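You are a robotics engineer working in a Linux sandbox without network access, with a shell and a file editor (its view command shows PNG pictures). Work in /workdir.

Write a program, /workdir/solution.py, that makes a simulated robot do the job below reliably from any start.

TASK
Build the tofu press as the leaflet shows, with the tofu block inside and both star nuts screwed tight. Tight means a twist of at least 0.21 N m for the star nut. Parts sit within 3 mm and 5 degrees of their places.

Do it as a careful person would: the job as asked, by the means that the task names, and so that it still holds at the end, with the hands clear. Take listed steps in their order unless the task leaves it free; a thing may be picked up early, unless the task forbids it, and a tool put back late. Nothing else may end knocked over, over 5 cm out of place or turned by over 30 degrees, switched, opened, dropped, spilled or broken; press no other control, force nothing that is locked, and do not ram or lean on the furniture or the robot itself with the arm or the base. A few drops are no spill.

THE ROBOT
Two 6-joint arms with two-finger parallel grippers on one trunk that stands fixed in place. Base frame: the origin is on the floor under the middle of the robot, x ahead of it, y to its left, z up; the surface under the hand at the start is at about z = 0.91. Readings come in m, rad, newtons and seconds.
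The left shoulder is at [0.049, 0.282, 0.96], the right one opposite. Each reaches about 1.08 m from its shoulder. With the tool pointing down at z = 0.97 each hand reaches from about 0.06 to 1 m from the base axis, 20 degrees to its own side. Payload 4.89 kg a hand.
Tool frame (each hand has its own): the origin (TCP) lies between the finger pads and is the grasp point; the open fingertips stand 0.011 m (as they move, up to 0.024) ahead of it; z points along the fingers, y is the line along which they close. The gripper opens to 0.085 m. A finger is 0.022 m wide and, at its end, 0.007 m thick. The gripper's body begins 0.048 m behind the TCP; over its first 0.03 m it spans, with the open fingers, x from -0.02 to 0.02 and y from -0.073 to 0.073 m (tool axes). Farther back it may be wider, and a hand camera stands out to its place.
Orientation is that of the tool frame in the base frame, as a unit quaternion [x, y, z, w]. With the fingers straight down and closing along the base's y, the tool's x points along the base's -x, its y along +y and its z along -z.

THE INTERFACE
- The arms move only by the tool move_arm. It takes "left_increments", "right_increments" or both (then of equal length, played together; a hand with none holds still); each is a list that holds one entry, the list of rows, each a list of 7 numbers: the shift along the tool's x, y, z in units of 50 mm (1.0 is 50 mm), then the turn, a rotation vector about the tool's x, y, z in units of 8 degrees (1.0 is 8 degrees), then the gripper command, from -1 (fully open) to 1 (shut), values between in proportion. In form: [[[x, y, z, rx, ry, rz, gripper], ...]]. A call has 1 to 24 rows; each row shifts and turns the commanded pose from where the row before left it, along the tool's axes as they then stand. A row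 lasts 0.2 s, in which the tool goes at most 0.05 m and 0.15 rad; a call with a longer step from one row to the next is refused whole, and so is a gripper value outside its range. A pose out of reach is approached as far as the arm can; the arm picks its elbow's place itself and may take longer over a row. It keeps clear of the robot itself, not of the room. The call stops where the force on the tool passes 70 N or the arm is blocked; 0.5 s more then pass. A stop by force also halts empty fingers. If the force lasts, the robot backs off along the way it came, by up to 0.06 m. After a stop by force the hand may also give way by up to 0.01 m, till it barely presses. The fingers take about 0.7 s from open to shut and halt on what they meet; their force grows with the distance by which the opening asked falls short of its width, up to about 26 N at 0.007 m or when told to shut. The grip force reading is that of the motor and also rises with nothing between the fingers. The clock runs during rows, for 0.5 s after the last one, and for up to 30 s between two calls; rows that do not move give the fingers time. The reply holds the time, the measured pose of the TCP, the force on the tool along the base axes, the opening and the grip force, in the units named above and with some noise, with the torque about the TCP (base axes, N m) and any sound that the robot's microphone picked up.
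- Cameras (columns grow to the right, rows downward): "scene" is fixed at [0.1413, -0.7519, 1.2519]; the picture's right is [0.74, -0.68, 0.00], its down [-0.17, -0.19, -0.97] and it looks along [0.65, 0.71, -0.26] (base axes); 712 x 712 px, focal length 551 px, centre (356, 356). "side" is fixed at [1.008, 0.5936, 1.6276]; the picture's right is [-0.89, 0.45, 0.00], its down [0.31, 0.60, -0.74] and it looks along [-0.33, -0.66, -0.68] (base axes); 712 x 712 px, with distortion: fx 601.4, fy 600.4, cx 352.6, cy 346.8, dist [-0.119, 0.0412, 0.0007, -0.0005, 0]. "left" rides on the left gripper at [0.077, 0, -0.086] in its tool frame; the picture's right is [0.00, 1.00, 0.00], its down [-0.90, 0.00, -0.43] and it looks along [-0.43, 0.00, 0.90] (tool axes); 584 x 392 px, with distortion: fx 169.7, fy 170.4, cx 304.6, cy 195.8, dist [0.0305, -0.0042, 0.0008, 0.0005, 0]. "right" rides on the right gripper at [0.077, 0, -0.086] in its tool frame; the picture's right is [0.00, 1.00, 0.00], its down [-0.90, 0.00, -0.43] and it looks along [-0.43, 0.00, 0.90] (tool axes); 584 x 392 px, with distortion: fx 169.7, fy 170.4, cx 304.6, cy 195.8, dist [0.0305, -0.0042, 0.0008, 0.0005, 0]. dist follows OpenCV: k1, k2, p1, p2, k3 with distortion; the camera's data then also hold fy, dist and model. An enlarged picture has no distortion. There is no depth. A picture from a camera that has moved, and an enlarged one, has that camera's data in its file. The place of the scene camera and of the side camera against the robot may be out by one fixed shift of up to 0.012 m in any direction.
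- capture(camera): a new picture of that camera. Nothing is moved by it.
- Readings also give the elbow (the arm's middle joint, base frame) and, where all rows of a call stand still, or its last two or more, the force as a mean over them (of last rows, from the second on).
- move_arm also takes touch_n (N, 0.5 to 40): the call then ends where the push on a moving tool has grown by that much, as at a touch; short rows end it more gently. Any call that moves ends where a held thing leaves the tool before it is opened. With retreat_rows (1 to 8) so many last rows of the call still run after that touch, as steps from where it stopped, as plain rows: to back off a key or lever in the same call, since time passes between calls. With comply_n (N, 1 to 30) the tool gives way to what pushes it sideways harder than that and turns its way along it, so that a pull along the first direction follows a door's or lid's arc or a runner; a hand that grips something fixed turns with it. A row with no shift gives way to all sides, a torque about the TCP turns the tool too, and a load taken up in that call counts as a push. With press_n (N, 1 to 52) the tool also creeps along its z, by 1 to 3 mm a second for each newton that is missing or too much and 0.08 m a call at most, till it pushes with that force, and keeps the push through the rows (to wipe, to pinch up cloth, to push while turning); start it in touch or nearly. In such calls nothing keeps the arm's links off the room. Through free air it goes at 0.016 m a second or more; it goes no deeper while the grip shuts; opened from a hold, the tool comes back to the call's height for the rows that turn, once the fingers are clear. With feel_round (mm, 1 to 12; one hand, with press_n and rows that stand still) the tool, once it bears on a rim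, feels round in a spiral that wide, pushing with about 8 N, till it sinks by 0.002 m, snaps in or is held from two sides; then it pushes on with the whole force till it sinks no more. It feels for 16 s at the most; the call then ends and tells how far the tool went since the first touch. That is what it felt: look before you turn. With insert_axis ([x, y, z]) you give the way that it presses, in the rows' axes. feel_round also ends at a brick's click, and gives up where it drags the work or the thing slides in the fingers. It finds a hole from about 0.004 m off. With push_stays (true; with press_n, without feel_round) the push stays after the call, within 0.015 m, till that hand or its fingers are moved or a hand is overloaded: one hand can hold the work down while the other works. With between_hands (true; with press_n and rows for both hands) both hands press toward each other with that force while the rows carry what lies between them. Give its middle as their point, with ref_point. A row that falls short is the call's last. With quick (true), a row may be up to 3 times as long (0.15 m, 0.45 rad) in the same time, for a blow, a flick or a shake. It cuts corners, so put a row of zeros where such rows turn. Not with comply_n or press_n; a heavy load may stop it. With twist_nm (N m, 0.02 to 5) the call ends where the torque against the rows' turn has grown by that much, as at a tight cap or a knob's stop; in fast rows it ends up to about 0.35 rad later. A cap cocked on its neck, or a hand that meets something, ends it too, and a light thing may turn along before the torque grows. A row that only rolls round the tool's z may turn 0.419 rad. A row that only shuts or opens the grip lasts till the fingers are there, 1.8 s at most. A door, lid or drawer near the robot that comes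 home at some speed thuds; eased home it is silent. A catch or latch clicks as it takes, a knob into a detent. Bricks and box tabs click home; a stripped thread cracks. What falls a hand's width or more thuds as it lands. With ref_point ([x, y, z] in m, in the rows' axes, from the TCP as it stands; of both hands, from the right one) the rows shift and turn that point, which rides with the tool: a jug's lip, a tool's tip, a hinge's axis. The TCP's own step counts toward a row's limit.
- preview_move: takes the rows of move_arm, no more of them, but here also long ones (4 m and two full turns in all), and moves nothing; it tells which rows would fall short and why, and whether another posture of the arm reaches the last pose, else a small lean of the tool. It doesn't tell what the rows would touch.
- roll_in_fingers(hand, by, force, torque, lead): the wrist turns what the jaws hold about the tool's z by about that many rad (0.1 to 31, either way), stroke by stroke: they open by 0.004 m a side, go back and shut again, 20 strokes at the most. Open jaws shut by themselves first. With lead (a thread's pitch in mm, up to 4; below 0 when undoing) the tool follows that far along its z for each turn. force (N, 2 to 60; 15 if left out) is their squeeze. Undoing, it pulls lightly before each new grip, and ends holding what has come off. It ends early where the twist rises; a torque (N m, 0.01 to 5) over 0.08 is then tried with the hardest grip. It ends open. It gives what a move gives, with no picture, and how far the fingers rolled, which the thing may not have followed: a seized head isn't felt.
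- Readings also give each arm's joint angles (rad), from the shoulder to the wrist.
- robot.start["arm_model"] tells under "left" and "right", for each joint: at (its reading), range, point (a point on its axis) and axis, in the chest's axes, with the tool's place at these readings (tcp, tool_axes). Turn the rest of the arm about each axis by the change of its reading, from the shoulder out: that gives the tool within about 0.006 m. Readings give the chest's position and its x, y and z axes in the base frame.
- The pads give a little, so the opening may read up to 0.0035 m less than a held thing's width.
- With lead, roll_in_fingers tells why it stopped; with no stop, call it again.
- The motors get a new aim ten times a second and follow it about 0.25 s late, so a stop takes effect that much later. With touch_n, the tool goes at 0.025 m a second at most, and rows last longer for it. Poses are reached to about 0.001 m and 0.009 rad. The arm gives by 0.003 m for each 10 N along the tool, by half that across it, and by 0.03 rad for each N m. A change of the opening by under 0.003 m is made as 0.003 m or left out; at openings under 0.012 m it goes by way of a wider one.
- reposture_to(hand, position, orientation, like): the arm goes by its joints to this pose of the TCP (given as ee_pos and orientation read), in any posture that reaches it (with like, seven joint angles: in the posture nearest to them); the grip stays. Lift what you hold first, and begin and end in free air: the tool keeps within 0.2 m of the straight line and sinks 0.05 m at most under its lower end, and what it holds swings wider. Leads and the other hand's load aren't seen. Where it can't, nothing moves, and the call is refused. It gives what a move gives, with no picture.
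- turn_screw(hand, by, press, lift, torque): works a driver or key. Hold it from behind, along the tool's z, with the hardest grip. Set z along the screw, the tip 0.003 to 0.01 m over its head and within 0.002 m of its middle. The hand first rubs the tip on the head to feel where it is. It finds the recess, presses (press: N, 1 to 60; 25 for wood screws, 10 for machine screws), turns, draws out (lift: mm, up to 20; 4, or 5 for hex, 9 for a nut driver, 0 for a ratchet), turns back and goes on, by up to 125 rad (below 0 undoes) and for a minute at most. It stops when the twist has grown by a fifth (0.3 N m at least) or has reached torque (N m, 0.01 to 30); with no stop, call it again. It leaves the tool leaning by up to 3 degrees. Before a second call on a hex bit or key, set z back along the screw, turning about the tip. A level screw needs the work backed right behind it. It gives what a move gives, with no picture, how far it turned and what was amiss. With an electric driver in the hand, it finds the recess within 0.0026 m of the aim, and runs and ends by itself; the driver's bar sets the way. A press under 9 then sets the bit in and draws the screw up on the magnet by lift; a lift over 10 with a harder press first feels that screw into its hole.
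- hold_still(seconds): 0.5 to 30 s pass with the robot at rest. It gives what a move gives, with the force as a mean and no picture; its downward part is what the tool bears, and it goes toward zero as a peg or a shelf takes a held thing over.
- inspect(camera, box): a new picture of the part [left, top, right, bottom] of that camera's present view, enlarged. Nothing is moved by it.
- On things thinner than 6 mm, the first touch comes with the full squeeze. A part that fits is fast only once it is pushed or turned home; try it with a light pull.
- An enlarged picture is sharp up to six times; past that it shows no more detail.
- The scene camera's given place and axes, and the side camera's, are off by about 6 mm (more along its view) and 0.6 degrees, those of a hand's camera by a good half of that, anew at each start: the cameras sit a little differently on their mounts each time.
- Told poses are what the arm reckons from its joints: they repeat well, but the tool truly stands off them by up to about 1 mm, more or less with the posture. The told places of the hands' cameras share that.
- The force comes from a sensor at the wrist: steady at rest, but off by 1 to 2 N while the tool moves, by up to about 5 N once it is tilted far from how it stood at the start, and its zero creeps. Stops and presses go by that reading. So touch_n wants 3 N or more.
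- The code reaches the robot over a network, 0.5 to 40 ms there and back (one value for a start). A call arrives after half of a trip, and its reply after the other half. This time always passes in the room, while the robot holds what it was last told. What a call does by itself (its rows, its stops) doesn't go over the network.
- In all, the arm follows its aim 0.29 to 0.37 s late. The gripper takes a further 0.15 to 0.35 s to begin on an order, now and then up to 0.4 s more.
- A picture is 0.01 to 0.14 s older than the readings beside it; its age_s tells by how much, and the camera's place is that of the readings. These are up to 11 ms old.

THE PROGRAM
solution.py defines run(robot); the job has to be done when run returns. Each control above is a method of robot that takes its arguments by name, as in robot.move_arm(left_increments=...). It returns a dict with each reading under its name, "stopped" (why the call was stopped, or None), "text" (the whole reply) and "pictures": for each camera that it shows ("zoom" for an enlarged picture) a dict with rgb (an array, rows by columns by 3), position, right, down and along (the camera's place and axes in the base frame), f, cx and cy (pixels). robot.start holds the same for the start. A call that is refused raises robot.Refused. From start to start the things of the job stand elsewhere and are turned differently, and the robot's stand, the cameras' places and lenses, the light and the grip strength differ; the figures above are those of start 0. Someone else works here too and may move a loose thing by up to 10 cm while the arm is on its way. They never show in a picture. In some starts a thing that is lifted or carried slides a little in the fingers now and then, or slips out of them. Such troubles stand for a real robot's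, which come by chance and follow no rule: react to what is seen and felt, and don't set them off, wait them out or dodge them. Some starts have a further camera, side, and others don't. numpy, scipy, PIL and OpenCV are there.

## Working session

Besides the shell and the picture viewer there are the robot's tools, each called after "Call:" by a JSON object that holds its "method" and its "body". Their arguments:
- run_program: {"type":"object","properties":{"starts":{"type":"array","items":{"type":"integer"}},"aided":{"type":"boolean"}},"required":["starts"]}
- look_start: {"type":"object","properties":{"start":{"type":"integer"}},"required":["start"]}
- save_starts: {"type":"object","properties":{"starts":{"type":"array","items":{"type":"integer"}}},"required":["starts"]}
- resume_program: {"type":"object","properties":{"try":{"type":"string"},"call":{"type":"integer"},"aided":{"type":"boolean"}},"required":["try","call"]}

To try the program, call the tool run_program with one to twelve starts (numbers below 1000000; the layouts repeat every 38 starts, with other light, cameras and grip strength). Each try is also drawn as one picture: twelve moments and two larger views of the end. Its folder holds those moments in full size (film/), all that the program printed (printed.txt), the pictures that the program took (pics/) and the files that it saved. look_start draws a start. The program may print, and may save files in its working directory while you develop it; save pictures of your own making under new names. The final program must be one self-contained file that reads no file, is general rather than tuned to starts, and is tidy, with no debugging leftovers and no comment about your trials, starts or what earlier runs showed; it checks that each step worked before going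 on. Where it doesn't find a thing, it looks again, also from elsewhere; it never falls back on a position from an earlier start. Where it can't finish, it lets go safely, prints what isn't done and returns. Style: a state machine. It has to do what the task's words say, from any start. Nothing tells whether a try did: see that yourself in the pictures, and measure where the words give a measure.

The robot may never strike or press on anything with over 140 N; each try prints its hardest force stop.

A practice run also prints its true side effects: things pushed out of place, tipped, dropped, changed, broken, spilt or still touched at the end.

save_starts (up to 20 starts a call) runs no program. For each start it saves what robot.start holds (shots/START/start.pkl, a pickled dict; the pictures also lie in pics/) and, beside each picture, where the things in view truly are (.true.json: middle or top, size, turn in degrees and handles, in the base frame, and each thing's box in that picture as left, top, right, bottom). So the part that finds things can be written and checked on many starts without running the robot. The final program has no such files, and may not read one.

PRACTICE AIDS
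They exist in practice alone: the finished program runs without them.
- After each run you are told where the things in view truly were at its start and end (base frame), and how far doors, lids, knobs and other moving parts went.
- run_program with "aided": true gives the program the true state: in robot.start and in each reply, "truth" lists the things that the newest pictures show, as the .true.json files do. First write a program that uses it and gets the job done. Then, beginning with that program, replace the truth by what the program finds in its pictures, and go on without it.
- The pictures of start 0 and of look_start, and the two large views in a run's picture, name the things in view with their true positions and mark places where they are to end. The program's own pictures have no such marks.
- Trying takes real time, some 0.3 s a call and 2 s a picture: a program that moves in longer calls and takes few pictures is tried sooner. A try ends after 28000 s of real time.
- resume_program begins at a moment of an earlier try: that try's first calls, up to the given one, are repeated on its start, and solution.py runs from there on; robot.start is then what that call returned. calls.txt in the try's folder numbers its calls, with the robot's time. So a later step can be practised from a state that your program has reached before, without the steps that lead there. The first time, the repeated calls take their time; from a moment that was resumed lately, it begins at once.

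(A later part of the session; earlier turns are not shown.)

```bash
cd /workdir; ls; ls src dev runs; wc -l src/*.py
```

```text
dev
pics
runs
shots
solution.py
src
start0
viz
dev:
__pycache__
ba.py
ba1.pkl
ba2.pkl
common.py
cstat.py
hb.py
hooks.py
lib0.py
lib1.py
m1.py
m2.py
m3.py
m4.py
m5.py
mont.py
plot.py
pt.py
q.py
reach.py
reach2.py
rect.py
rk.py
show.py
stub.py
sumlog.py
t1.py
vt.py
x1.py
x1a.py
x1b.py
x1c.py
x2.py
x2a.py
x2b.py
x2c.py
x2d.py
x2e.py
x3.py
x3a.py
z1.py
z2.py
z3.py

runs:
003_start0
004_start2
005_start33
006_start33
007_start33
008_start33
009_start33
010_start33
011_start33
012_start33
013_start33
014_start33
015_start33
016_start33
017_start0
017_start14
017_start15
017_start18
017_start21
017_start28
017_start3
017_start30
017_start31
017_start37
017_start4
017_start8
018_start14
019_start14
020_start33
021_start33
022_start2
022_start28
022_start33
023_start14
023_start33
024_start22
024_start25
024_start28
024_start31
024_start33
024_start9
025_start22
025_start28
025_start33
025_start9
026_start10
026_start11
026_start12
026_start13
026_start16
026_start17
026_start20
026_start26
027_start13
028_start13
029_start13

src:
__pycache__
a_geometry.py
b_parts.py
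c_vision.py
d_arm.py
e_scene.py
f_plan.py
g_job.py
  193 src/a_geometry.py
  119 src/b_parts.py
  221 src/c_vision.py
  227 src/d_arm.py
  215 src/e_scene.py
  149 src/f_plan.py
  349 src/g_job.py
 1473 total
```

```bash
cd /workdir; cat src/a_*.py src/b_*.py
```

```text
import collections
import enum
import itertools
import math

import cv2
import numpy as np
from scipy import ndimage
from scipy.optimize import least_squares
from scipy.spatial.transform import Rotation

MM = 1e-3
DEG = math.pi / 180
UP = np.array([0.0, 0.0, 1.0])


# ---------------------------------------------------------------------------
# Poses are 4 x 4 matrices
# ---------------------------------------------------------------------------

def pose(position=(0, 0, 0), rotation=np.eye(3)):
    T = np.eye(4)
    T[:3, :3] = rotation
    T[:3, 3] = position
    return T


def shift(x=0.0, y=0.0, z=0.0):
    return pose((x, y, z))


def turn(x=0.0, y=0.0, z=0.0):
    return pose(rotation=Rotation.from_rotvec([x, y, z]).as_matrix())


def twist(v):
    return shift(*v[:3]) @ turn(*v[3:])


def untwist(T):
    return np.r_[T[:3, 3], Rotation.from_matrix(T[:3, :3]).as_rotvec()]


def inv(T):
    return np.linalg.inv(T)


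def apply(T, points):
    return np.asarray(points) @ T[:3, :3].T + T[:3, 3]


def about(point, move):
    """A move along the base axes that turns about the given point."""
    return shift(*point) @ move @ shift(*-np.asarray(point))


def heading(T):
    return math.atan2(T[1, 0], T[0, 0])


def wrap(angle, period=2 * math.pi):
    return (angle + period / 2) % period - period / 2


def unit(v):
    v = np.asarray(v, float)
    return v / np.maximum(np.linalg.norm(v, axis=-1, keepdims=True), 1e-12)


def norm(v):
    return float(np.linalg.norm(v))


# ---------------------------------------------------------------------------
# Edge models
# ---------------------------------------------------------------------------

def rounded(length, width, radius, steps=4):
    """Anticlockwise outline of a rectangle with round corners."""
    points = []
    for k, (sx, sy) in enumerate([(1, 1), (-1, 1), (-1, -1), (1, -1)]):
        for a in (np.linspace(0, 90, steps + 1) if radius else [0]):
            a = (a + 90 * k) * DEG
            points.append([sx * (length / 2 - radius) + radius * math.cos(a),
                           sy * (width / 2 - radius) + radius * math.sin(a)])
    return np.array(points)


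def circle(radius, count=24):
    a = np.arange(count) * 2 * math.pi / count
    return np.c_[np.cos(a), np.sin(a)] * np.reshape(radius, (-1, 1))


class Shape:
    """Points along a part's edges and the boxes that its bulk fills. Built in mm, kept in m."""

    def __init__(self, spacing=2.5):
        self.spacing = spacing
        self.samples = np.zeros((0, 14))
        self.boxes = []

    point = property(lambda self: self.samples[:, 0:3])
    tangent = property(lambda self: self.samples[:, 3:6])
    face_a = property(lambda self: self.samples[:, 6:9])
    face_b = property(lambda self: self.samples[:, 9:12])
    convex = property(lambda self: self.samples[:, 12] > 0)
    span = property(lambda self: self.samples[:, 13])

    def prism(self, outline, bottom, top, chamfer=0.0, frame=np.eye(4), hole=False, rims=(True, True)):
        """Add the edges of an outline drawn from bottom to top, its rims chamfered."""
        ring = np.c_[outline, np.zeros(len(outline))][::-1 if hole else 1]
        out = np.cross(unit(np.roll(ring, -1, 0) - ring), UP)
        before = np.roll(out, 1, 0)
        inner = ring - chamfer * (out + before) / (1 + (out * before).sum(1))[:, None]
        rows = []

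        def edge(p, q, a, b, convex, count):
            along = (np.arange(count)[:, None] + 0.5) / count
            rest = np.r_[unit(q - p), a, b, convex, norm(q - p) / count * MM]
            rows.append(np.c_[(p + along * (q - p)) * MM, np.tile(rest, (count, 1))])

        for i in range(len(ring)):
            j = (i + 1) % len(ring)
            count = max(1, round(norm(ring[j] - ring[i]) / self.spacing))
            for z, sense, shown in ((bottom, -1, rims[0]), (top, 1, rims[1])):
                cap = sense * UP
                if not shown:
                    edge(ring[i] + z * UP, ring[j] + z * UP, out[i], -cap, False, count)
                elif chamfer:
                    bevel = unit(out[i] + cap)
                    low = z * UP - chamfer * cap
                    edge(inner[i] + z * UP, inner[j] + z * UP, cap, bevel, True, count)
                    edge(ring[i] + low, ring[j] + low, bevel, out[i], True, count)
                else:
                    edge(ring[i] + z * UP, ring[j] + z * UP, cap, out[i], True, count)
            edge(ring[i] + (bottom + chamfer) * UP, ring[i] + (top - chamfer) * UP, before[i], out[i],
                 np.cross(before[i], out[i])[2] > 0, max(1, round((top - bottom) / self.spacing)))
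        self._add(np.vstack(rows), frame)
        return self

    def bulk(self, xs, ys, zs, frame=np.eye(4)):
        """Add a box that hides what lies behind it."""
        low, high = np.sort(np.array([xs, ys, zs], float), 1).T * MM
        self.boxes.append((frame @ shift(*(low + high) / 2), (high - low) / 2))
        return self

    def column(self, radius, zs, frame=np.eye(4)):
        """Add the bulk of an upright cylinder."""
        side = (-0.68 * radius, 0.68 * radius)
        return self.bulk(side, side, zs, frame).bulk(side, side, zs, frame @ turn(z=math.pi / 4))

    def join(self, other, frame):
        """Add another shape, standing at the given pose."""
        self._add(other.samples.copy(), frame)
        self.boxes += [(frame @ T, half) for T, half in other.boxes]
        return self

    def _add(self, rows, frame):
        for k in range(0, 12, 3):
            rows[:, k:k + 3] = rows[:, k:k + 3] @ frame[:3, :3].T
        rows[:, :3] += frame[:3, 3]
        self.samples = np.vstack([self.samples, rows])

    def boxes_at(self, T):
        return [(T @ B, half) for B, half in self.boxes]


def hidden(points, eye, boxes):
    """Which points have a box between them and the eye."""
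    result = np.zeros(len(points), bool)
    for T, half in boxes:
        origin = (eye - T[:3, 3]) @ T[:3, :3]
        ray = (points - eye) @ T[:3, :3]
        ray[np.abs(ray) < 1e-9] = 1e-9
        a, b = (-half - origin) / ray, (half - origin) / ray
        enter, leave = np.minimum(a, b).max(1), np.maximum(a, b).min(1)
        result |= (0 < enter) & (enter < leave) & (enter < 0.997)
    return result


def clearance(points, boxes):
    """The least distance from any of the points to any of the boxes; below zero one lies inside."""
    least = np.inf
    for T, half in boxes if len(points) else []:
        out = np.abs((points - T[:3, 3]) @ T[:3, :3]) - half
        least = min(least, (np.linalg.norm(np.maximum(out, 0), axis=1) + np.minimum(out.max(1), 0)).min())
    return least


def lattice(boxes, steps=(-1, 1)):
    """Points spread through each box, by default its corners."""
    spread = np.array(list(itertools.product(steps, repeat=3)))
    return np.vstack([apply(T, spread * half) for T, half in boxes] or [np.zeros((0, 3))])
from a_geometry import *  # build:drop


# ---------------------------------------------------------------------------
# The kit. Each part's frame lies in the middle of its underside, x along its length.
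# ---------------------------------------------------------------------------

COUNTER = 0.91
DECK, GROOVE_FLOOR, GROOVE_Y, WALL_TOP = 20, 14, 34, 70
POST_X, SHOULDER, STUD_TOP = 86, 94, 114
NOTCH_X, NOTCH_DEPTH, SLOT = 50.4, 25, 10.8
RACK_FLOOR, DISH_FLOOR = 5, 5
RACK_SLOTS = {"long board": (22, 66), "short board": (-22, -66)}


def base_shape():
    shape = Shape().prism(rounded(212, 116, 6), 3, DECK, 1)
    shape.bulk((-103, 103), (-57, 57), (0, GROOVE_FLOOR - 1)).bulk((-103, 103), (-28, 28), (0, DECK - 0.6))
    for side in (-1, 1):
        groove = rounded(136.8, SLOT, 0) + [0, side * GROOVE_Y]
        shape.prism(groove, GROOVE_FLOOR, DECK, 1, hole=True, rims=(False, True))
        shape.bulk((-103, 103), (side * 40, side * 57), (0, DECK - 0.6))
        shape.bulk((side * 69, side * 105), (-55, 55), (0, DECK - 0.6))
        post = shift(side * POST_X * MM)
        for radius, bottom, top in ((9, DECK, SHOULDER), (4, SHOULDER, STUD_TOP)):
            shape.prism(circle(radius), bottom, top, 0.8, post, rims=(False, True))
            shape.column(radius, (bottom, top - 0.6), post)
    return shape


def rack_shape():
    shape = Shape().prism(rounded(154, 164, 6), 1, 13, 1).bulk((-75, 75), (-80, 80), (0, 12.4))
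    for name, length in (("long board", 140), ("short board", 108)):
        for y in RACK_SLOTS[name]:
            shape.prism(rounded(length, 11, 0) + [0, y], RACK_FLOOR, 13, 1, hole=True, rims=(False, True))
    return shape


def board_shape(length, height, notch, notches_up):
    end, a, b, low = length / 2, notch - SLOT / 2, notch + SLOT / 2, height - NOTCH_DEPTH
    half = np.array([(end, 0), (end, height), (b + 1.2, height), (b, height - 1.2), (b, low),
                     (a, low), (a, height - 1.2), (a - 1.2, height)])
    frame = turn(x=math.pi / 2) if notches_up else shift(z=height * MM) @ turn(x=-math.pi / 2)
    shape = Shape().prism(np.vstack([half, half[::-1] * [-1, 1]]), -5, 5, 1, frame)
    for left, right, top in ((-end, end, low), (-a, a, height), (b, end, height), (-end, -b, height)):
        shape.bulk((left + 0.9, right - 0.9), (0.9, top - 1), (-4.1, 4.1), frame)
    return shape


def grid_shape():
    shape = Shape().prism(rounded(88, 55, 2, 2), 0, 9, 1).bulk((-43, 43), (-26.5, 26.5), (1.2, 7.8))
    for x in range(-30, 31, 15):
        shape.prism(rounded(4, 38, 0) + [x, 0], 0, 9, 1, hole=True)
    return shape


def tofu_shape(width):
    shape = Shape().prism(rounded(83.6, width, 2, 2), 0, 32.6, 1.2)
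    return shape.bulk((-41, 41), (1 - width / 2, width / 2 - 1), (1, 32))


def lid_shape():
    shape = Shape().prism(rounded(88, 55, 2, 2), 0, 10, 1).bulk((-43, 43), (-26.5, 26.5), (0.6, 9.4))
    shape.prism(rounded(52, 22, 1.5, 2), 10, 31, 1, rims=(False, True))
    return shape.bulk((-25.3, 25.3), (-10.3, 10.3), (10, 30.3))


def bar_shape():
    shape = Shape().prism(rounded(204, 26, 8), 0, 14, 1.2).bulk((-99, 99), (-12, 12), (1.3, 12.7))
    for side in (-1, 1):
        shape.prism(circle(4.7, 16) + [side * POST_X, 0], 0, 14, 1.2, hole=True)
    return shape


def nut_shape():
    """A six-lobed knob on a boss; two of its flats face along y."""
    lobes = 15.6 + 1.63 * np.cos(np.arange(48) * math.pi / 4)
    shape = Shape().prism(circle(lobes, 48), 10, 23, 1).prism(circle(9), 0, 10)
    return shape.column(14, (10.6, 22.4)).column(9, (0, 10))


Grip = collections.namedtuple("Grip", "width height offsets tilts squeeze", defaults=((0,), (0,), 0))


class Kind:
    """A sort of part: its looks, the turn after which it looks the same, and how it is held and built in.

    A grip tells the width between the pads, the fingertips' height on the part, the offsets along it and the
    tilts of the hand, the best first, and the opening to shut to. The entry is the height on the base at which
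    the part begins to go in, and the play is how far it may be off there.
    """

    def __init__(self, name, shape, colours, period=math.pi, grip=None, seats=(), entry=0, play=0, push=8):
        self.name, self.shape, self.colours, self.period, self.grip = name, shape, colours, period, grip
        self.seats = [shift(x * MM, y * MM, z * MM) @ turn(z=yaw * DEG) for x, y, z, yaw in seats]
        self.entry, self.play, self.push = entry * MM, play * MM, push
        self.size = shape.point.max(0) * [2, 2, 1]
        self.turns = [turn(z=k * period) for k in range(round(2 * math.pi / period))]


BASE = Kind("base", base_shape(), ["brown"], grip=Grip(18, 72, (-POST_X,), (0, 15, 30)))
RACK = Kind("rack", rack_shape(), ["brown", "orange", "yellow"], 2 * math.pi)
LONG = Kind("long board", board_shape(136, 56, NOTCH_X, True), ["orange"],
            grip=Grip(10, 32, (0, -12, 12, -24), (20, 10, 30, 0, 38, -12)),
            seats=[(0, y, GROOVE_FLOOR, 0) for y in (-GROOVE_Y, GROOVE_Y)], entry=DECK, play=0.4)
SHORT = Kind("short board", board_shape(104, 50, GROOVE_Y, False), ["yellow"],
             grip=Grip(10, 36, (-2.5, 0), (30, 25, 35)),
             seats=[(x, 0, DECK, 90) for x in (-NOTCH_X, NOTCH_X)], entry=WALL_TOP, play=0.4)
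GRID = Kind("drain grid", grid_shape(), ["orange"], grip=Grip(55, 3.5, (0, -8), (0, 8, -8)),
            seats=[(0, 0, DECK, 0)], entry=WALL_TOP, play=0.4)
TOFU = Kind("tofu", tofu_shape(51.8), ["white"], grip=Grip(52, 21, (0, -8), (0, 10, -10, 20), 44.5),
            seats=[(0, 0, 29, 0)], entry=WALL_TOP, play=1.0, push=3)
LID = Kind("lid", lid_shape(), ["orange", "yellow"], grip=Grip(22, 15, (0, -8), (0, 10, -10, 20)),
           seats=[(0, 0, 62, 0)], entry=WALL_TOP, play=0.6, push=4)
BAR = Kind("bar", bar_shape(), ["yellow"], grip=Grip(26, 3.5, (0, -10), (0, 10, -10)),
           seats=[(0, 0, SHOULDER, 0)], entry=STUD_TOP, play=0.5)
NUT = Kind("star nut", nut_shape(), ["red"], math.pi / 3, grip=Grip(29.7, 9),
           seats=[(x, 0, 108, 0) for x in (-POST_X, POST_X)], entry=STUD_TOP, play=0.5)
LEAFLET = [LONG, LONG, SHORT, SHORT, GRID, TOFU, LID, BAR, NUT, NUT]
```

```bash
cd /workdir; cat src/c_*.py src/d_*.py
```

```text
from b_parts import *  # build:drop


# ---------------------------------------------------------------------------
# Finding edge models in pictures
# ---------------------------------------------------------------------------

# Ranges of lightness, chroma and hue in CIE Lab, and how softly each range ends.
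COLOURS = {"red": ((20, 75), (36, 99), (10, 41)),
           "brown": ((20, 62), (17, 35), (36, 57)),
           "orange": ((30, 88), (28, 60), (49, 69)),
           "yellow": ((45, 100), (24, 55), (64, 112)),
           "white": ((70, 100), (0, 17), (-180, 180))}
COLOUR_MARGIN = (20, 9, 9)
WORKSPACE = np.array([[0.12, -0.7], [1.2, 0.7]])

# How far a pose may be off its guess: shifts along x, y, z and turns about them.
FLAT = np.array([20 * MM, 20 * MM, 0, 0, 0, 10 * DEG])
LOOSE = np.array([20 * MM, 20 * MM, 6 * MM, 4 * DEG, 4 * DEG, 10 * DEG])
IN_PLANE, UPRIGHT = (0, 1, 5), (0, 2, 4)


def likeness(lab, colours):
    """How well Lab values fit any of the named colours, from 0 to 1."""
    values = (lab[..., 0], np.hypot(lab[..., 1], lab[..., 2]), np.degrees(np.arctan2(lab[..., 2], lab[..., 1])))
    return np.max([np.prod([np.clip(1 + np.minimum(v - low, high - v) / margin, 0, 1)
                            for v, (low, high), margin in zip(values, COLOURS[name], COLOUR_MARGIN)], 0)
                   for name in colours], 0).astype(np.float32)


class View:
    """An undistorted picture, its camera's pose and the boxes of the hand that stands in its way."""

    def __init__(self, picture, camera, blinds=()):
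        lab = cv2.cvtColor(np.asarray(picture["rgb"], np.float32) / 255, cv2.COLOR_RGB2Lab)
        self.lab = cv2.GaussianBlur(lab, (0, 0), 0.7)
        self.size = np.array(lab.shape[1::-1])
        self.f, self.centre = picture["f"], np.array([picture["cx"], picture["cy"]]) - 0.5
        self.camera, self.blinds = camera, list(blinds)

    eye = property(lambda self: self.camera[:3, 3])

    def project(self, points):
        local = apply(inv(self.camera), points)
        return local[..., :2] / np.maximum(local[..., 2:], 1e-3) * self.f + self.centre

    def frames(self, points):
        pixels = self.project(points)
        return ((pixels > 3) & (pixels < self.size - 4)).all(-1)

    def sees(self, points, boxes):
        return self.frames(points) & ~hidden(points, self.eye, self.blinds + list(boxes))

    def sample(self, pixels, method=cv2.INTER_LINEAR):
        pixels = pixels.astype(np.float32)
        return cv2.remap(self.lab, pixels[..., 0], pixels[..., 1], method, borderMode=cv2.BORDER_REPLICATE)

    def tint(self, shape, T, boxes, colours):
        """How much of a shape's bulk shows one of the colours."""
        points = lattice(shape.boxes_at(T), (-0.6, 0, 0.6))
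        points = points[self.sees(points, boxes)]
        return float(likeness(self.sample(self.project(points)[None]), colours).mean()) if len(points) else 0.0


def edges_across(view, pixels, along, across, width):
    """The places and strengths of the strongest edges on a line across each pixel."""
    steps = np.arange(-2 * width, 2 * width + 1) / 2
    line = pixels[:, None] + steps[:, None] * across[:, None]
    profile = sum(view.sample(line + k * along[:, None], cv2.INTER_CUBIC) for k in (-0.4, -0.2, 0, 0.2, 0.4)) / 5
    slope = np.linalg.norm(profile[:, 2:] - profile[:, :-2], axis=2)
    slope *= 50 / np.clip(profile[:, 1:-1, 0], 25, 50)
    before, middle, after = slope[:, :-2], slope[:, 1:-1], slope[:, 2:]
    peak = middle * ((middle > before) & (middle >= after) & (middle > 0.8))
    place = steps[2:-2] + 0.25 * (before - after) / np.minimum(before - 2 * middle + after, -1e-6)
    best = np.argsort(-peak, axis=1)[:, :max(4, width // 3)]
    peak = np.take_along_axis(peak, best, 1)
    return np.take_along_axis(place, best, 1), peak ** 2 / (peak ** 2 + 2.5 ** 2)


class Trace:
    """The edges that some views show across each visible edge point of a shape."""

    def __init__(self, views, shape, T, boxes, reach):
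        self.whole = 0.0
        found = [self._follow(view, shape, T, boxes, reach) for view in views]
        self.points, self.weight, self.pixel, self.lever = (np.concatenate([f[k] for f in found]) for k in range(4))
        peaks = max(f[4].shape[1] for f in found)
        self.offset, self.strength = (np.vstack([np.pad(f[k], ((0, 0), (0, peaks - f[k].shape[1]))) for f in found])
                                      for k in (4, 5))

    def _follow(self, view, shape, T, boxes, reach):
        toward = unit(apply(inv(T), view.eye) - shape.point)
        a, b = (toward * shape.face_a).sum(1), (toward * shape.face_b).sum(1)
        outline = (a * b < 0) & shape.convex
        crease = (a > 0.05) & (b > 0.05) & ((shape.face_a * shape.face_b).sum(1) < 0.8)
        index = np.flatnonzero(outline | crease)
        index = index[~hidden(apply(T, shape.point[index]), view.eye, shape.boxes_at(T))]
        weight = np.where(outline, 1.0, 0.4) * shape.span / (2.5 * MM)
        self.whole += weight[index].sum()
        index = index[view.sees(apply(T, shape.point[index]), boxes)]
        points = apply(T, shape.point[index])
        pixels, local = view.project(points), apply(inv(view.camera), points)
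        along = view.project(points + shape.tangent[index] @ T[:3, :3].T * MM) - pixels
        across = unit(along)[:, ::-1] * [1, -1]
        pixel = local[:, 2] / view.f
        lever = np.c_[across, -(across * local[:, :2]).sum(1) / local[:, 2]] @ view.camera[:3, :3].T
        place = strength = np.zeros((0, 1))
        if len(index):
            along = unit(along) * np.maximum(np.linalg.norm(along, axis=1) * shape.span[index] / MM, 3)[:, None]
            place, strength = edges_across(view, pixels, along, across, min(int(reach / np.median(pixel)) + 5, 150))
        return points, weight[index], pixel, lever, place * pixel[:, None], strength

    def jacobian(self, frame):
        """How far each point moves across its edge as the shape shifts and turns in the frame."""
        lever = self.lever @ frame[:3, :3]
        return np.c_[lever, np.cross(apply(inv(frame), self.points), lever)]

    def match(self, moved, gate):
        """For each point, moved across its edge by so much: the way to the best edge near it, and its worth."""
        error = self.offset - moved[:, None]
        worth = self.strength * np.exp(-0.5 * (error / np.maximum(gate, 0.8 * self.pixel)[:, None]) ** 2)
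        best = np.arange(len(moved)), worth.argmax(1)
        return error[best], worth[best]

    def sweep(self, frame, axes, reach):
        """The best of all moves along three axes of the frame that shift no point by much more than the reach."""
        J = self.jacobian(frame)[:, axes]
        cell = max(reach / 9, 0.35 * MM, 0.7 * np.median(self.pixel))
        count = math.ceil(reach / cell)
        scale = cell / np.where(np.array(axes) < 3, 1.0, np.maximum(np.percentile(np.abs(J), 90, axis=0), 5 * MM))
        moves = np.array(list(itertools.product(range(-count, count + 1), repeat=3)), float)
        bins = np.arange(-4 * count, 4 * count + 1) * cell / 2
        ridge = np.array([self.match(np.full(len(J), place), 0.7 * cell)[1] for place in bins]).T
        ridge = (ridge * self.weight[:, None]).astype(np.float32)
        some = slice(None, None, 1 + len(J) // 500)
        column = np.rint((moves * scale) @ J[some].T / (cell / 2)).astype(int) + 4 * count
        score = ridge[some][np.arange(column.shape[1]), column.clip(0, len(bins) - 1)].sum(1)
        score *= 1 - 0.04 * (moves ** 2).sum(1) / count ** 2
        move = np.zeros(6)
        move[list(axes)] = moves[score.argmax()] * scale
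        return move, cell


Fit = collections.namedtuple("Fit", "pose support seen information")


def fit(views, shape, T, boxes=(), reach=6 * MM, sigma=FLAT, pivot=np.eye(4), axes=IN_PLANE):
    """Move a shape from its guessed pose till its edges lie on those of the views.

    The freedoms are counted in the pivot frame, given in the shape's own. Tells the pose, the share of the
    visible edges that the views bear out, the share that is visible, and the information on the freedoms.
    """
    start = frame = T @ pivot
    prior = 1 / np.maximum(sigma, 1e-6) ** 2
    gate = reach / 2
    for stage in range(4):
        trace = Trace(views, shape, frame @ inv(pivot), boxes, 1.5 * reach if stage == 0 else 3 * gate)
        if len(trace.weight) < 12:
            return Fit(T, 0.0, 0.0, np.zeros((6, 6)))
        move = np.zeros(6)
        if stage == 0 and reach > 1.2 * MM:
            move, gate = trace.sweep(frame, axes, reach)
        J, drift = trace.jacobian(frame), untwist(inv(start) @ frame)
        for _ in range(4):
            error, worth = trace.match(J @ move, gate)
            weight = worth * trace.weight / np.maximum(0.6 * MM, 1.5 * trace.pixel) ** 2
            information = J.T @ (J * weight[:, None])
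            move += np.linalg.solve(information + np.diag(prior), J.T @ (weight * error) - prior * (drift + move))
        frame = frame @ twist(move)
        gate = max(0.55 * gate, 0.25 * MM)
    worth = trace.match(J @ move, 0.35 * MM)[1]
    return Fit(frame @ inv(pivot), float(np.average(worth, weights=trace.weight)),
               trace.weight.sum() / trace.whole, information)


def top_outline(shape, rest):
    """The height at which a resting shape has most of its upward edges, and which points lie there."""
    points, R = apply(rest, shape.point), rest[:3, :3]
    upward = (np.maximum(shape.face_a @ R[2], shape.face_b @ R[2]) > 0.95) & shape.convex
    heights = points[upward, 2]
    level = max(np.unique(heights.round(3)), key=lambda z: shape.span[upward][np.abs(heights - z) < MM].sum())
    return level, upward & (np.abs(points[:, 2] - level) < MM)


def candidates(view, shape, rest, colours, period, count):
    """Poses on the counter at which the top outline and colour of a resting shape suit the picture best."""
    level, chosen = top_outline(shape, rest)
    outline, tangent = apply(rest, shape.point[chosen])[:, :2], shape.tangent[chosen] @ rest[:2, :3].T
    radius = np.linalg.norm(outline, axis=1).max()
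    cell = np.clip(radius / 30, 2 * MM, 3.5 * MM)
    xs, ys = (np.arange(low, high, cell) for low, high in WORKSPACE.T)
    ground = np.dstack([*np.meshgrid(xs, ys), np.full((len(ys), len(xs)), level)])
    framed = view.frames(ground)
    if framed.sum() < 100:
        return []
    window = ndimage.find_objects(framed.astype(int))[0]
    ground, framed = ground[window], framed[window]
    plan = cv2.GaussianBlur(view.sample(view.project(ground)), (0, 0), 0.6)
    dy, dx = np.gradient(plan, axis=(0, 1))
    energy = (dx * dx + dy * dy).sum(2) + 3.0 ** 2
    layers = [cv2.GaussianBlur((layer.sum(2) / energy * framed).astype(np.float32), (0, 0), 0.6)
              for layer in (dy * dy - dx * dx, -2 * dx * dy)] + [likeness(plan, colours) * framed]
    half = math.ceil(radius / cell) + 1
    yaws = np.linspace(0, period, math.ceil(period * radius / (1.5 * cell)), endpoint=False)
    best, best_yaw = np.zeros(framed.shape, np.float32), np.zeros(framed.shape)
    for yaw in yaws:
        spots = np.rint(outline @ turn(z=yaw)[:2, :2].T / cell).astype(np.int32) + half
        angle = 2 * (np.arctan2(tangent[:, 1], tangent[:, 0]) + yaw)
        kernels = np.zeros((3, 2 * half + 1, 2 * half + 1), np.float32)
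        for kernel, wave in zip(kernels, (np.cos(angle), np.sin(angle))):
            np.add.at(kernel, (spots[:, 1], spots[:, 0]), wave * shape.span[chosen] / shape.span[chosen].sum())
        cv2.fillConvexPoly(kernels[2], cv2.convexHull(spots), 1.0)
        kernels[2] /= kernels[2].sum()
        a, b, colour = (cv2.filter2D(layer, -1, kernel, borderType=cv2.BORDER_CONSTANT)
                        for layer, kernel in zip(layers, kernels))
        score = (a + b) * np.minimum(colour + 0.05, 0.8)
        best_yaw[score > best] = yaw
        best = np.maximum(best, score)
    rows, columns = np.nonzero((best == ndimage.maximum_filter(best, 9)) & (best > 0.08))
    order = np.argsort(-best[rows, columns])[:count]
    return [shift(*ground[r, c, :2]) @ turn(z=best_yaw[r, c]) @ rest for r, c in zip(rows[order], columns[order])]
from b_parts import *  # build:drop


# ---------------------------------------------------------------------------
# The arms
# ---------------------------------------------------------------------------

OPENING = 85 * MM
ROW_TIME = 0.2
ROW_SHIFT = 50 * MM
ROW_TURN = 8 * DEG
MAX_ROWS = 24
FAST, CARRY, SLOW, CREEP = 0.22, 0.14, 0.025, 0.008
TOUCH = 5
DEADBAND = np.r_[[0.7 * MM] * 3, [0.4 * DEG] * 3]
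HEADROOM = COUNTER + 0.16
TRANSIT = HEADROOM + 0.06


class Trouble(Exception):
    """A step did not come out as it should."""


def downward(azimuth, tilt=0.0):
    """A tool pointing down with its x along the azimuth, the fingers leaning that way by the tilt."""
    return turn(z=azimuth) @ turn(x=math.pi) @ turn(y=tilt)


def fingertip(gap):
    """How far the fingertips stand ahead of the TCP at this opening."""
    return math.sqrt(0.0575 ** 2 - (gap / 2 - 0.0057) ** 2) - 0.033


def hand_shape(gap):
    """The bulk of the fingers, their links, the palm and the cameras in the tool frame."""
    shape = Shape()
    h, tip = gap / 2 / MM, fingertip(gap) / MM
    heel, knuckle = (h + 7, tip - 44), (h + 25, tip - 50.5)
    elbow = np.array([55, -63]) + gap / OPENING * np.array([7, -24])
    links = [((h + 8, tip - 15), (h + 14, tip - 46), 13.5), ((12.7, -77), heel, 19.5),
             (knuckle, elbow, 13.5), (elbow, (30.6, -83), 13.5)]
    for side in (turn(), turn(z=math.pi)):
        shape.bulk((-11, 11), (h, h + 7.5), (tip - 38, tip), side)
        for start, end, depth in links:
            y, z = np.subtract(end, start)
            frame = side @ shift(0, start[0] * MM, start[1] * MM) @ turn(x=math.atan2(z, y))
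            shape.bulk((-depth, depth), (-5, math.hypot(y, z) + 5), (-6.5, 6.5), frame)
    shape.bulk((-30, 30), (-42.5, 42.5), (-100, -65)).bulk((30, 40), (-20, 20), (-100, -65))
    shape.bulk((-40, 40), (-42.5, 42.5), (-260, -100))
    return shape.bulk((-60, -35), (-22, 22), (-110, -70)).bulk((35, 100), (-22, 22), (-115, -72))


def angle_about(axis, a, b):
    return math.atan2(np.cross(a, b) @ axis, a @ b - (a @ axis) * (b @ axis))


class Kinematics:
    """Closed-form joint angles of one arm, in the posture that it starts in."""

    def __init__(self, model, chest):
        used = [0, 1, 3, 4, 5, 6]
        self.start = np.array(model["at"])[used]
        self.range = np.array(model["range"])[used]
        self.point = np.array(model["point"])[used] + chest
        self.axis = unit(np.array(model["axis"])[used])
        self.tool = np.array(model["tool_axes"]).T
        self.hand = (model["tcp"] + chest - self.point[4]) @ self.tool[:, 2]
        self.offset = (self.point[4] - self.point[0]) @ self.axis[1]
        self.link = (self.point[5] - self.point[4]) @ self.axis[4]
        self.upper, self.fore = (v - self.axis[1] * (v @ self.axis[1])
                                 for v in np.diff(self.point[1:4], axis=0))
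        self.branch = np.sign(np.cross(self.tool[:, 2], self.axis[1]) @ self.axis[4])

    def _wrist(self, T):
        wrist = T[:3, 3] - self.hand * T[:3, 2] - self.point[0]
        swing = math.atan2(wrist[1], wrist[0]) - math.asin(np.clip(self.offset / norm(wrist[:2]), -1, 1))
        normal = np.array([-math.sin(swing), math.cos(swing), 0.0])
        fifth = self.branch * unit(np.cross(T[:3, 2], normal))
        wrist = wrist - self.link * fifth
        return wrist - normal * (wrist @ normal), normal, fifth

    def slack(self, T):
        """How much farther the arm could stretch at this pose; below zero it is out of reach."""
        return norm(self.upper) + norm(self.fore) - norm(self._wrist(T)[0])

    def joints(self, T):
        wrist, normal, fifth = self._wrist(T)
        a, b = norm(self.upper), norm(self.fore)
        d = min(norm(wrist), a + b)
        rise = math.acos(np.clip((a * a + d * d - b * b) / (2 * a * d), -1, 1))
        upper = a * Rotation.from_rotvec(-rise * normal).apply(unit(wrist))
        pairs = [(self.axis[1], normal), (self.upper, upper), (self.fore, wrist - upper),
                 (self.axis[4], fifth), (self.tool[:, 2], T[:3, 2]), (self.tool[:, 0], T[:3, 0])]
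        R, change = np.eye(3), []
        for axis, (was, wanted) in zip(self.axis, pairs):
            change.append(angle_about(R @ axis, R @ was, wanted))
            R = R @ turn(*axis * change[-1])[:3, :3]
        middle = self.range.mean(1)
        return middle + wrap(self.start + change - middle)

    def allows(self, T, slack=8 * MM):
        q = self.joints(T)
        room = np.minimum(q - self.range[:, 0], self.range[:, 1] - q)
        return self.slack(T) > slack and room.min() > 0.1 and abs(math.sin(q[4])) > 0.3

    def roll(self, T):
        """The last joint's angle, counted about the tool's z."""
        return self.joints(T)[5] * np.sign(self.axis[5] @ self.tool[:, 2])


class Arm:
    """Moves one arm along straight lines and keeps its latest readings."""

    def __init__(self, robot, side):
        self.robot, self.side = robot, side
        self.reading = robot.start
        self.kinematics = Kinematics(robot.start["arm_model"][side], np.array(robot.start["chest position"]))
        self.shoulder = self.kinematics.point[0]
        self.aim = self.pose
        self.opening = OPENING

    def read(self, name):
        return np.array(self.reading[f"{self.side}_{name}"])

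    @property
    def pose(self):
        return pose(self.read("ee_pos"), Rotation.from_quat(self.read("orientation")).as_matrix())

    @property
    def gap(self):
        return float(self.read("finger_gap"))

    @property
    def boxes(self):
        return hand_shape(self.gap).boxes_at(self.pose)

    def within_reach(self, T, slack=10 * MM):
        """The pose, drawn toward the shoulder as far as the arm needs."""
        for _ in range(3):
            lack = max(0.0, slack - self.kinematics.slack(T))
            T = shift(*unit((self.shoulder - T[:3, 3])[:2]) * lack * 1.05) @ T
        return T

    def path(self, start, goal, speed, spin=0.68):
        """Poses one row apart on the way to the goal; the wrist rolls the way that its joint allows."""
        kinematics = self.kinematics
        line = goal[:3, 3] - start[:3, 3]
        axis = np.cross(start[:3, 2], goal[:3, 2])
        lean = unit(axis) * math.atan2(norm(axis), start[:3, 2] @ goal[:3, 2])

        def leaning(s):
            return pose(start[:3, 3] + s * line, turn(*s * lean)[:3, :3] @ start[:3, :3])

        rolls = np.unwrap([kinematics.roll(leaning(s)) for s in np.linspace(0, 1, 5)])
        roll = heading(inv(leaning(1.0)) @ goal)
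        roll += 2 * math.pi * round((kinematics.roll(goal) - rolls[-1] - roll) / (2 * math.pi))
        count = math.ceil(max(norm(line) / speed, math.hypot(norm(lean), roll) / spin) / ROW_TIME - 1e-6)
        pace = np.r_[0.4, np.ones(count), 0.4] if count > 1 else np.ones(1)
        poses = [leaning(s) @ turn(z=s * roll) for s in np.cumsum(pace) / pace.sum()]
        least = min(kinematics.slack(start), kinematics.slack(goal), 10 * MM)
        return [self.within_reach(T, least) for T in poses[:-1]] + [goal]

    def play(self, poses, **options):
        """Send the poses as rows. Tells why the arm stopped early, if it did."""
        grip = 1 - 2 * self.opening / OPENING
        for k in range(0, len(poses), MAX_ROWS):
            rows, aim = [], self.aim
            for T in poses[k:k + MAX_ROWS]:
                step, aim = untwist(inv(aim) @ T), T
                rows.append([*(step[:3] / ROW_SHIFT).tolist(), *(step[3:] / ROW_TURN).tolist(), grip])
            self.reading = self.robot.move_arm(**{f"{self.side}_increments": [rows]}, **options)
            error = untwist(inv(aim) @ self.pose)
            astray = norm(error[:3]) > 10 * MM or norm(error[3:]) > 4 * DEG
            stopped = self.reading["stopped"] or ("the arm fell short" if astray else None)
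            slack = 0.0 if stopped or "press_n" in options else np.clip(0.7 * error, -DEADBAND, DEADBAND)
            self.aim = aim @ twist(error - slack)
            if stopped:
                return stopped
        return None

    def move(self, *goals, speed=FAST, spin=0.68):
        """Go through the goals in turn; anything that stops the arm is a trouble."""
        legs = zip((self.aim,) + goals, goals)
        stopped = self.play([T for start, goal in legs for T in self.path(start, goal, speed, spin)])
        if stopped:
            raise Trouble(stopped)

    def feel(self, goal, speed, force=TOUCH):
        """Go toward the goal till something is touched. Tells whether the arm was stopped."""
        return bool(self.play(self.path(self.aim, goal, speed, 0.15), touch_n=force))

    def lift(self, height, speed=FAST):
        if height > 0:
            self.move(self.within_reach(shift(z=height) @ self.aim, 3 * MM), speed=speed)

    def travel(self, goal, level, speed=FAST):
        """Go up to the level, across, and down to the goal."""
        over = [self.within_reach(shift(z=max(0.0, level - T[2, 3])) @ T) for T in (self.aim, goal)]
        step = untwist(inv(self.aim) @ goal)
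        near = norm((goal - self.aim)[:2, 3]) < 20 * MM and norm(step[3:]) < 15 * DEG
        self.move(*([] if near else over), goal, speed=speed)

    def settle(self, goal, points, tolerance):
        """Bring points that ride with the tool to where the goal puts them, as seen from above.

        The arm rounds off steps under a millimetre, so each try steps aside and comes back in one longer step.
        """
        wanted = apply(goal, points)
        for attempt in range(8):
            miss = np.linalg.norm((wanted - apply(self.pose, points))[:, :2], axis=1).max()
            if miss < tolerance * (1 + attempt / 8):
                return
            way = 0.3 + 1.7 * attempt
            aside = shift(5 * MM * math.cos(way), 5 * MM * math.sin(way), 3 * MM) @ turn(z=2 * DEG)
            stopped = self.play([about(wanted.mean(0), aside) @ goal, goal])
            if stopped:
                raise Trouble(stopped)

    def grip(self, opening):
        self.opening = float(np.clip(opening, 0.0, OPENING))
        self.play([self.aim])

    def call(self, control, **arguments):
        """Run one of the robot's own routines with this hand. Tells why it stopped early, if it did."""
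        self.reading = getattr(self.robot, control)(hand=self.side, **arguments)
        self.aim, self.opening = self.pose, self.gap
        return self.reading["stopped"]
```

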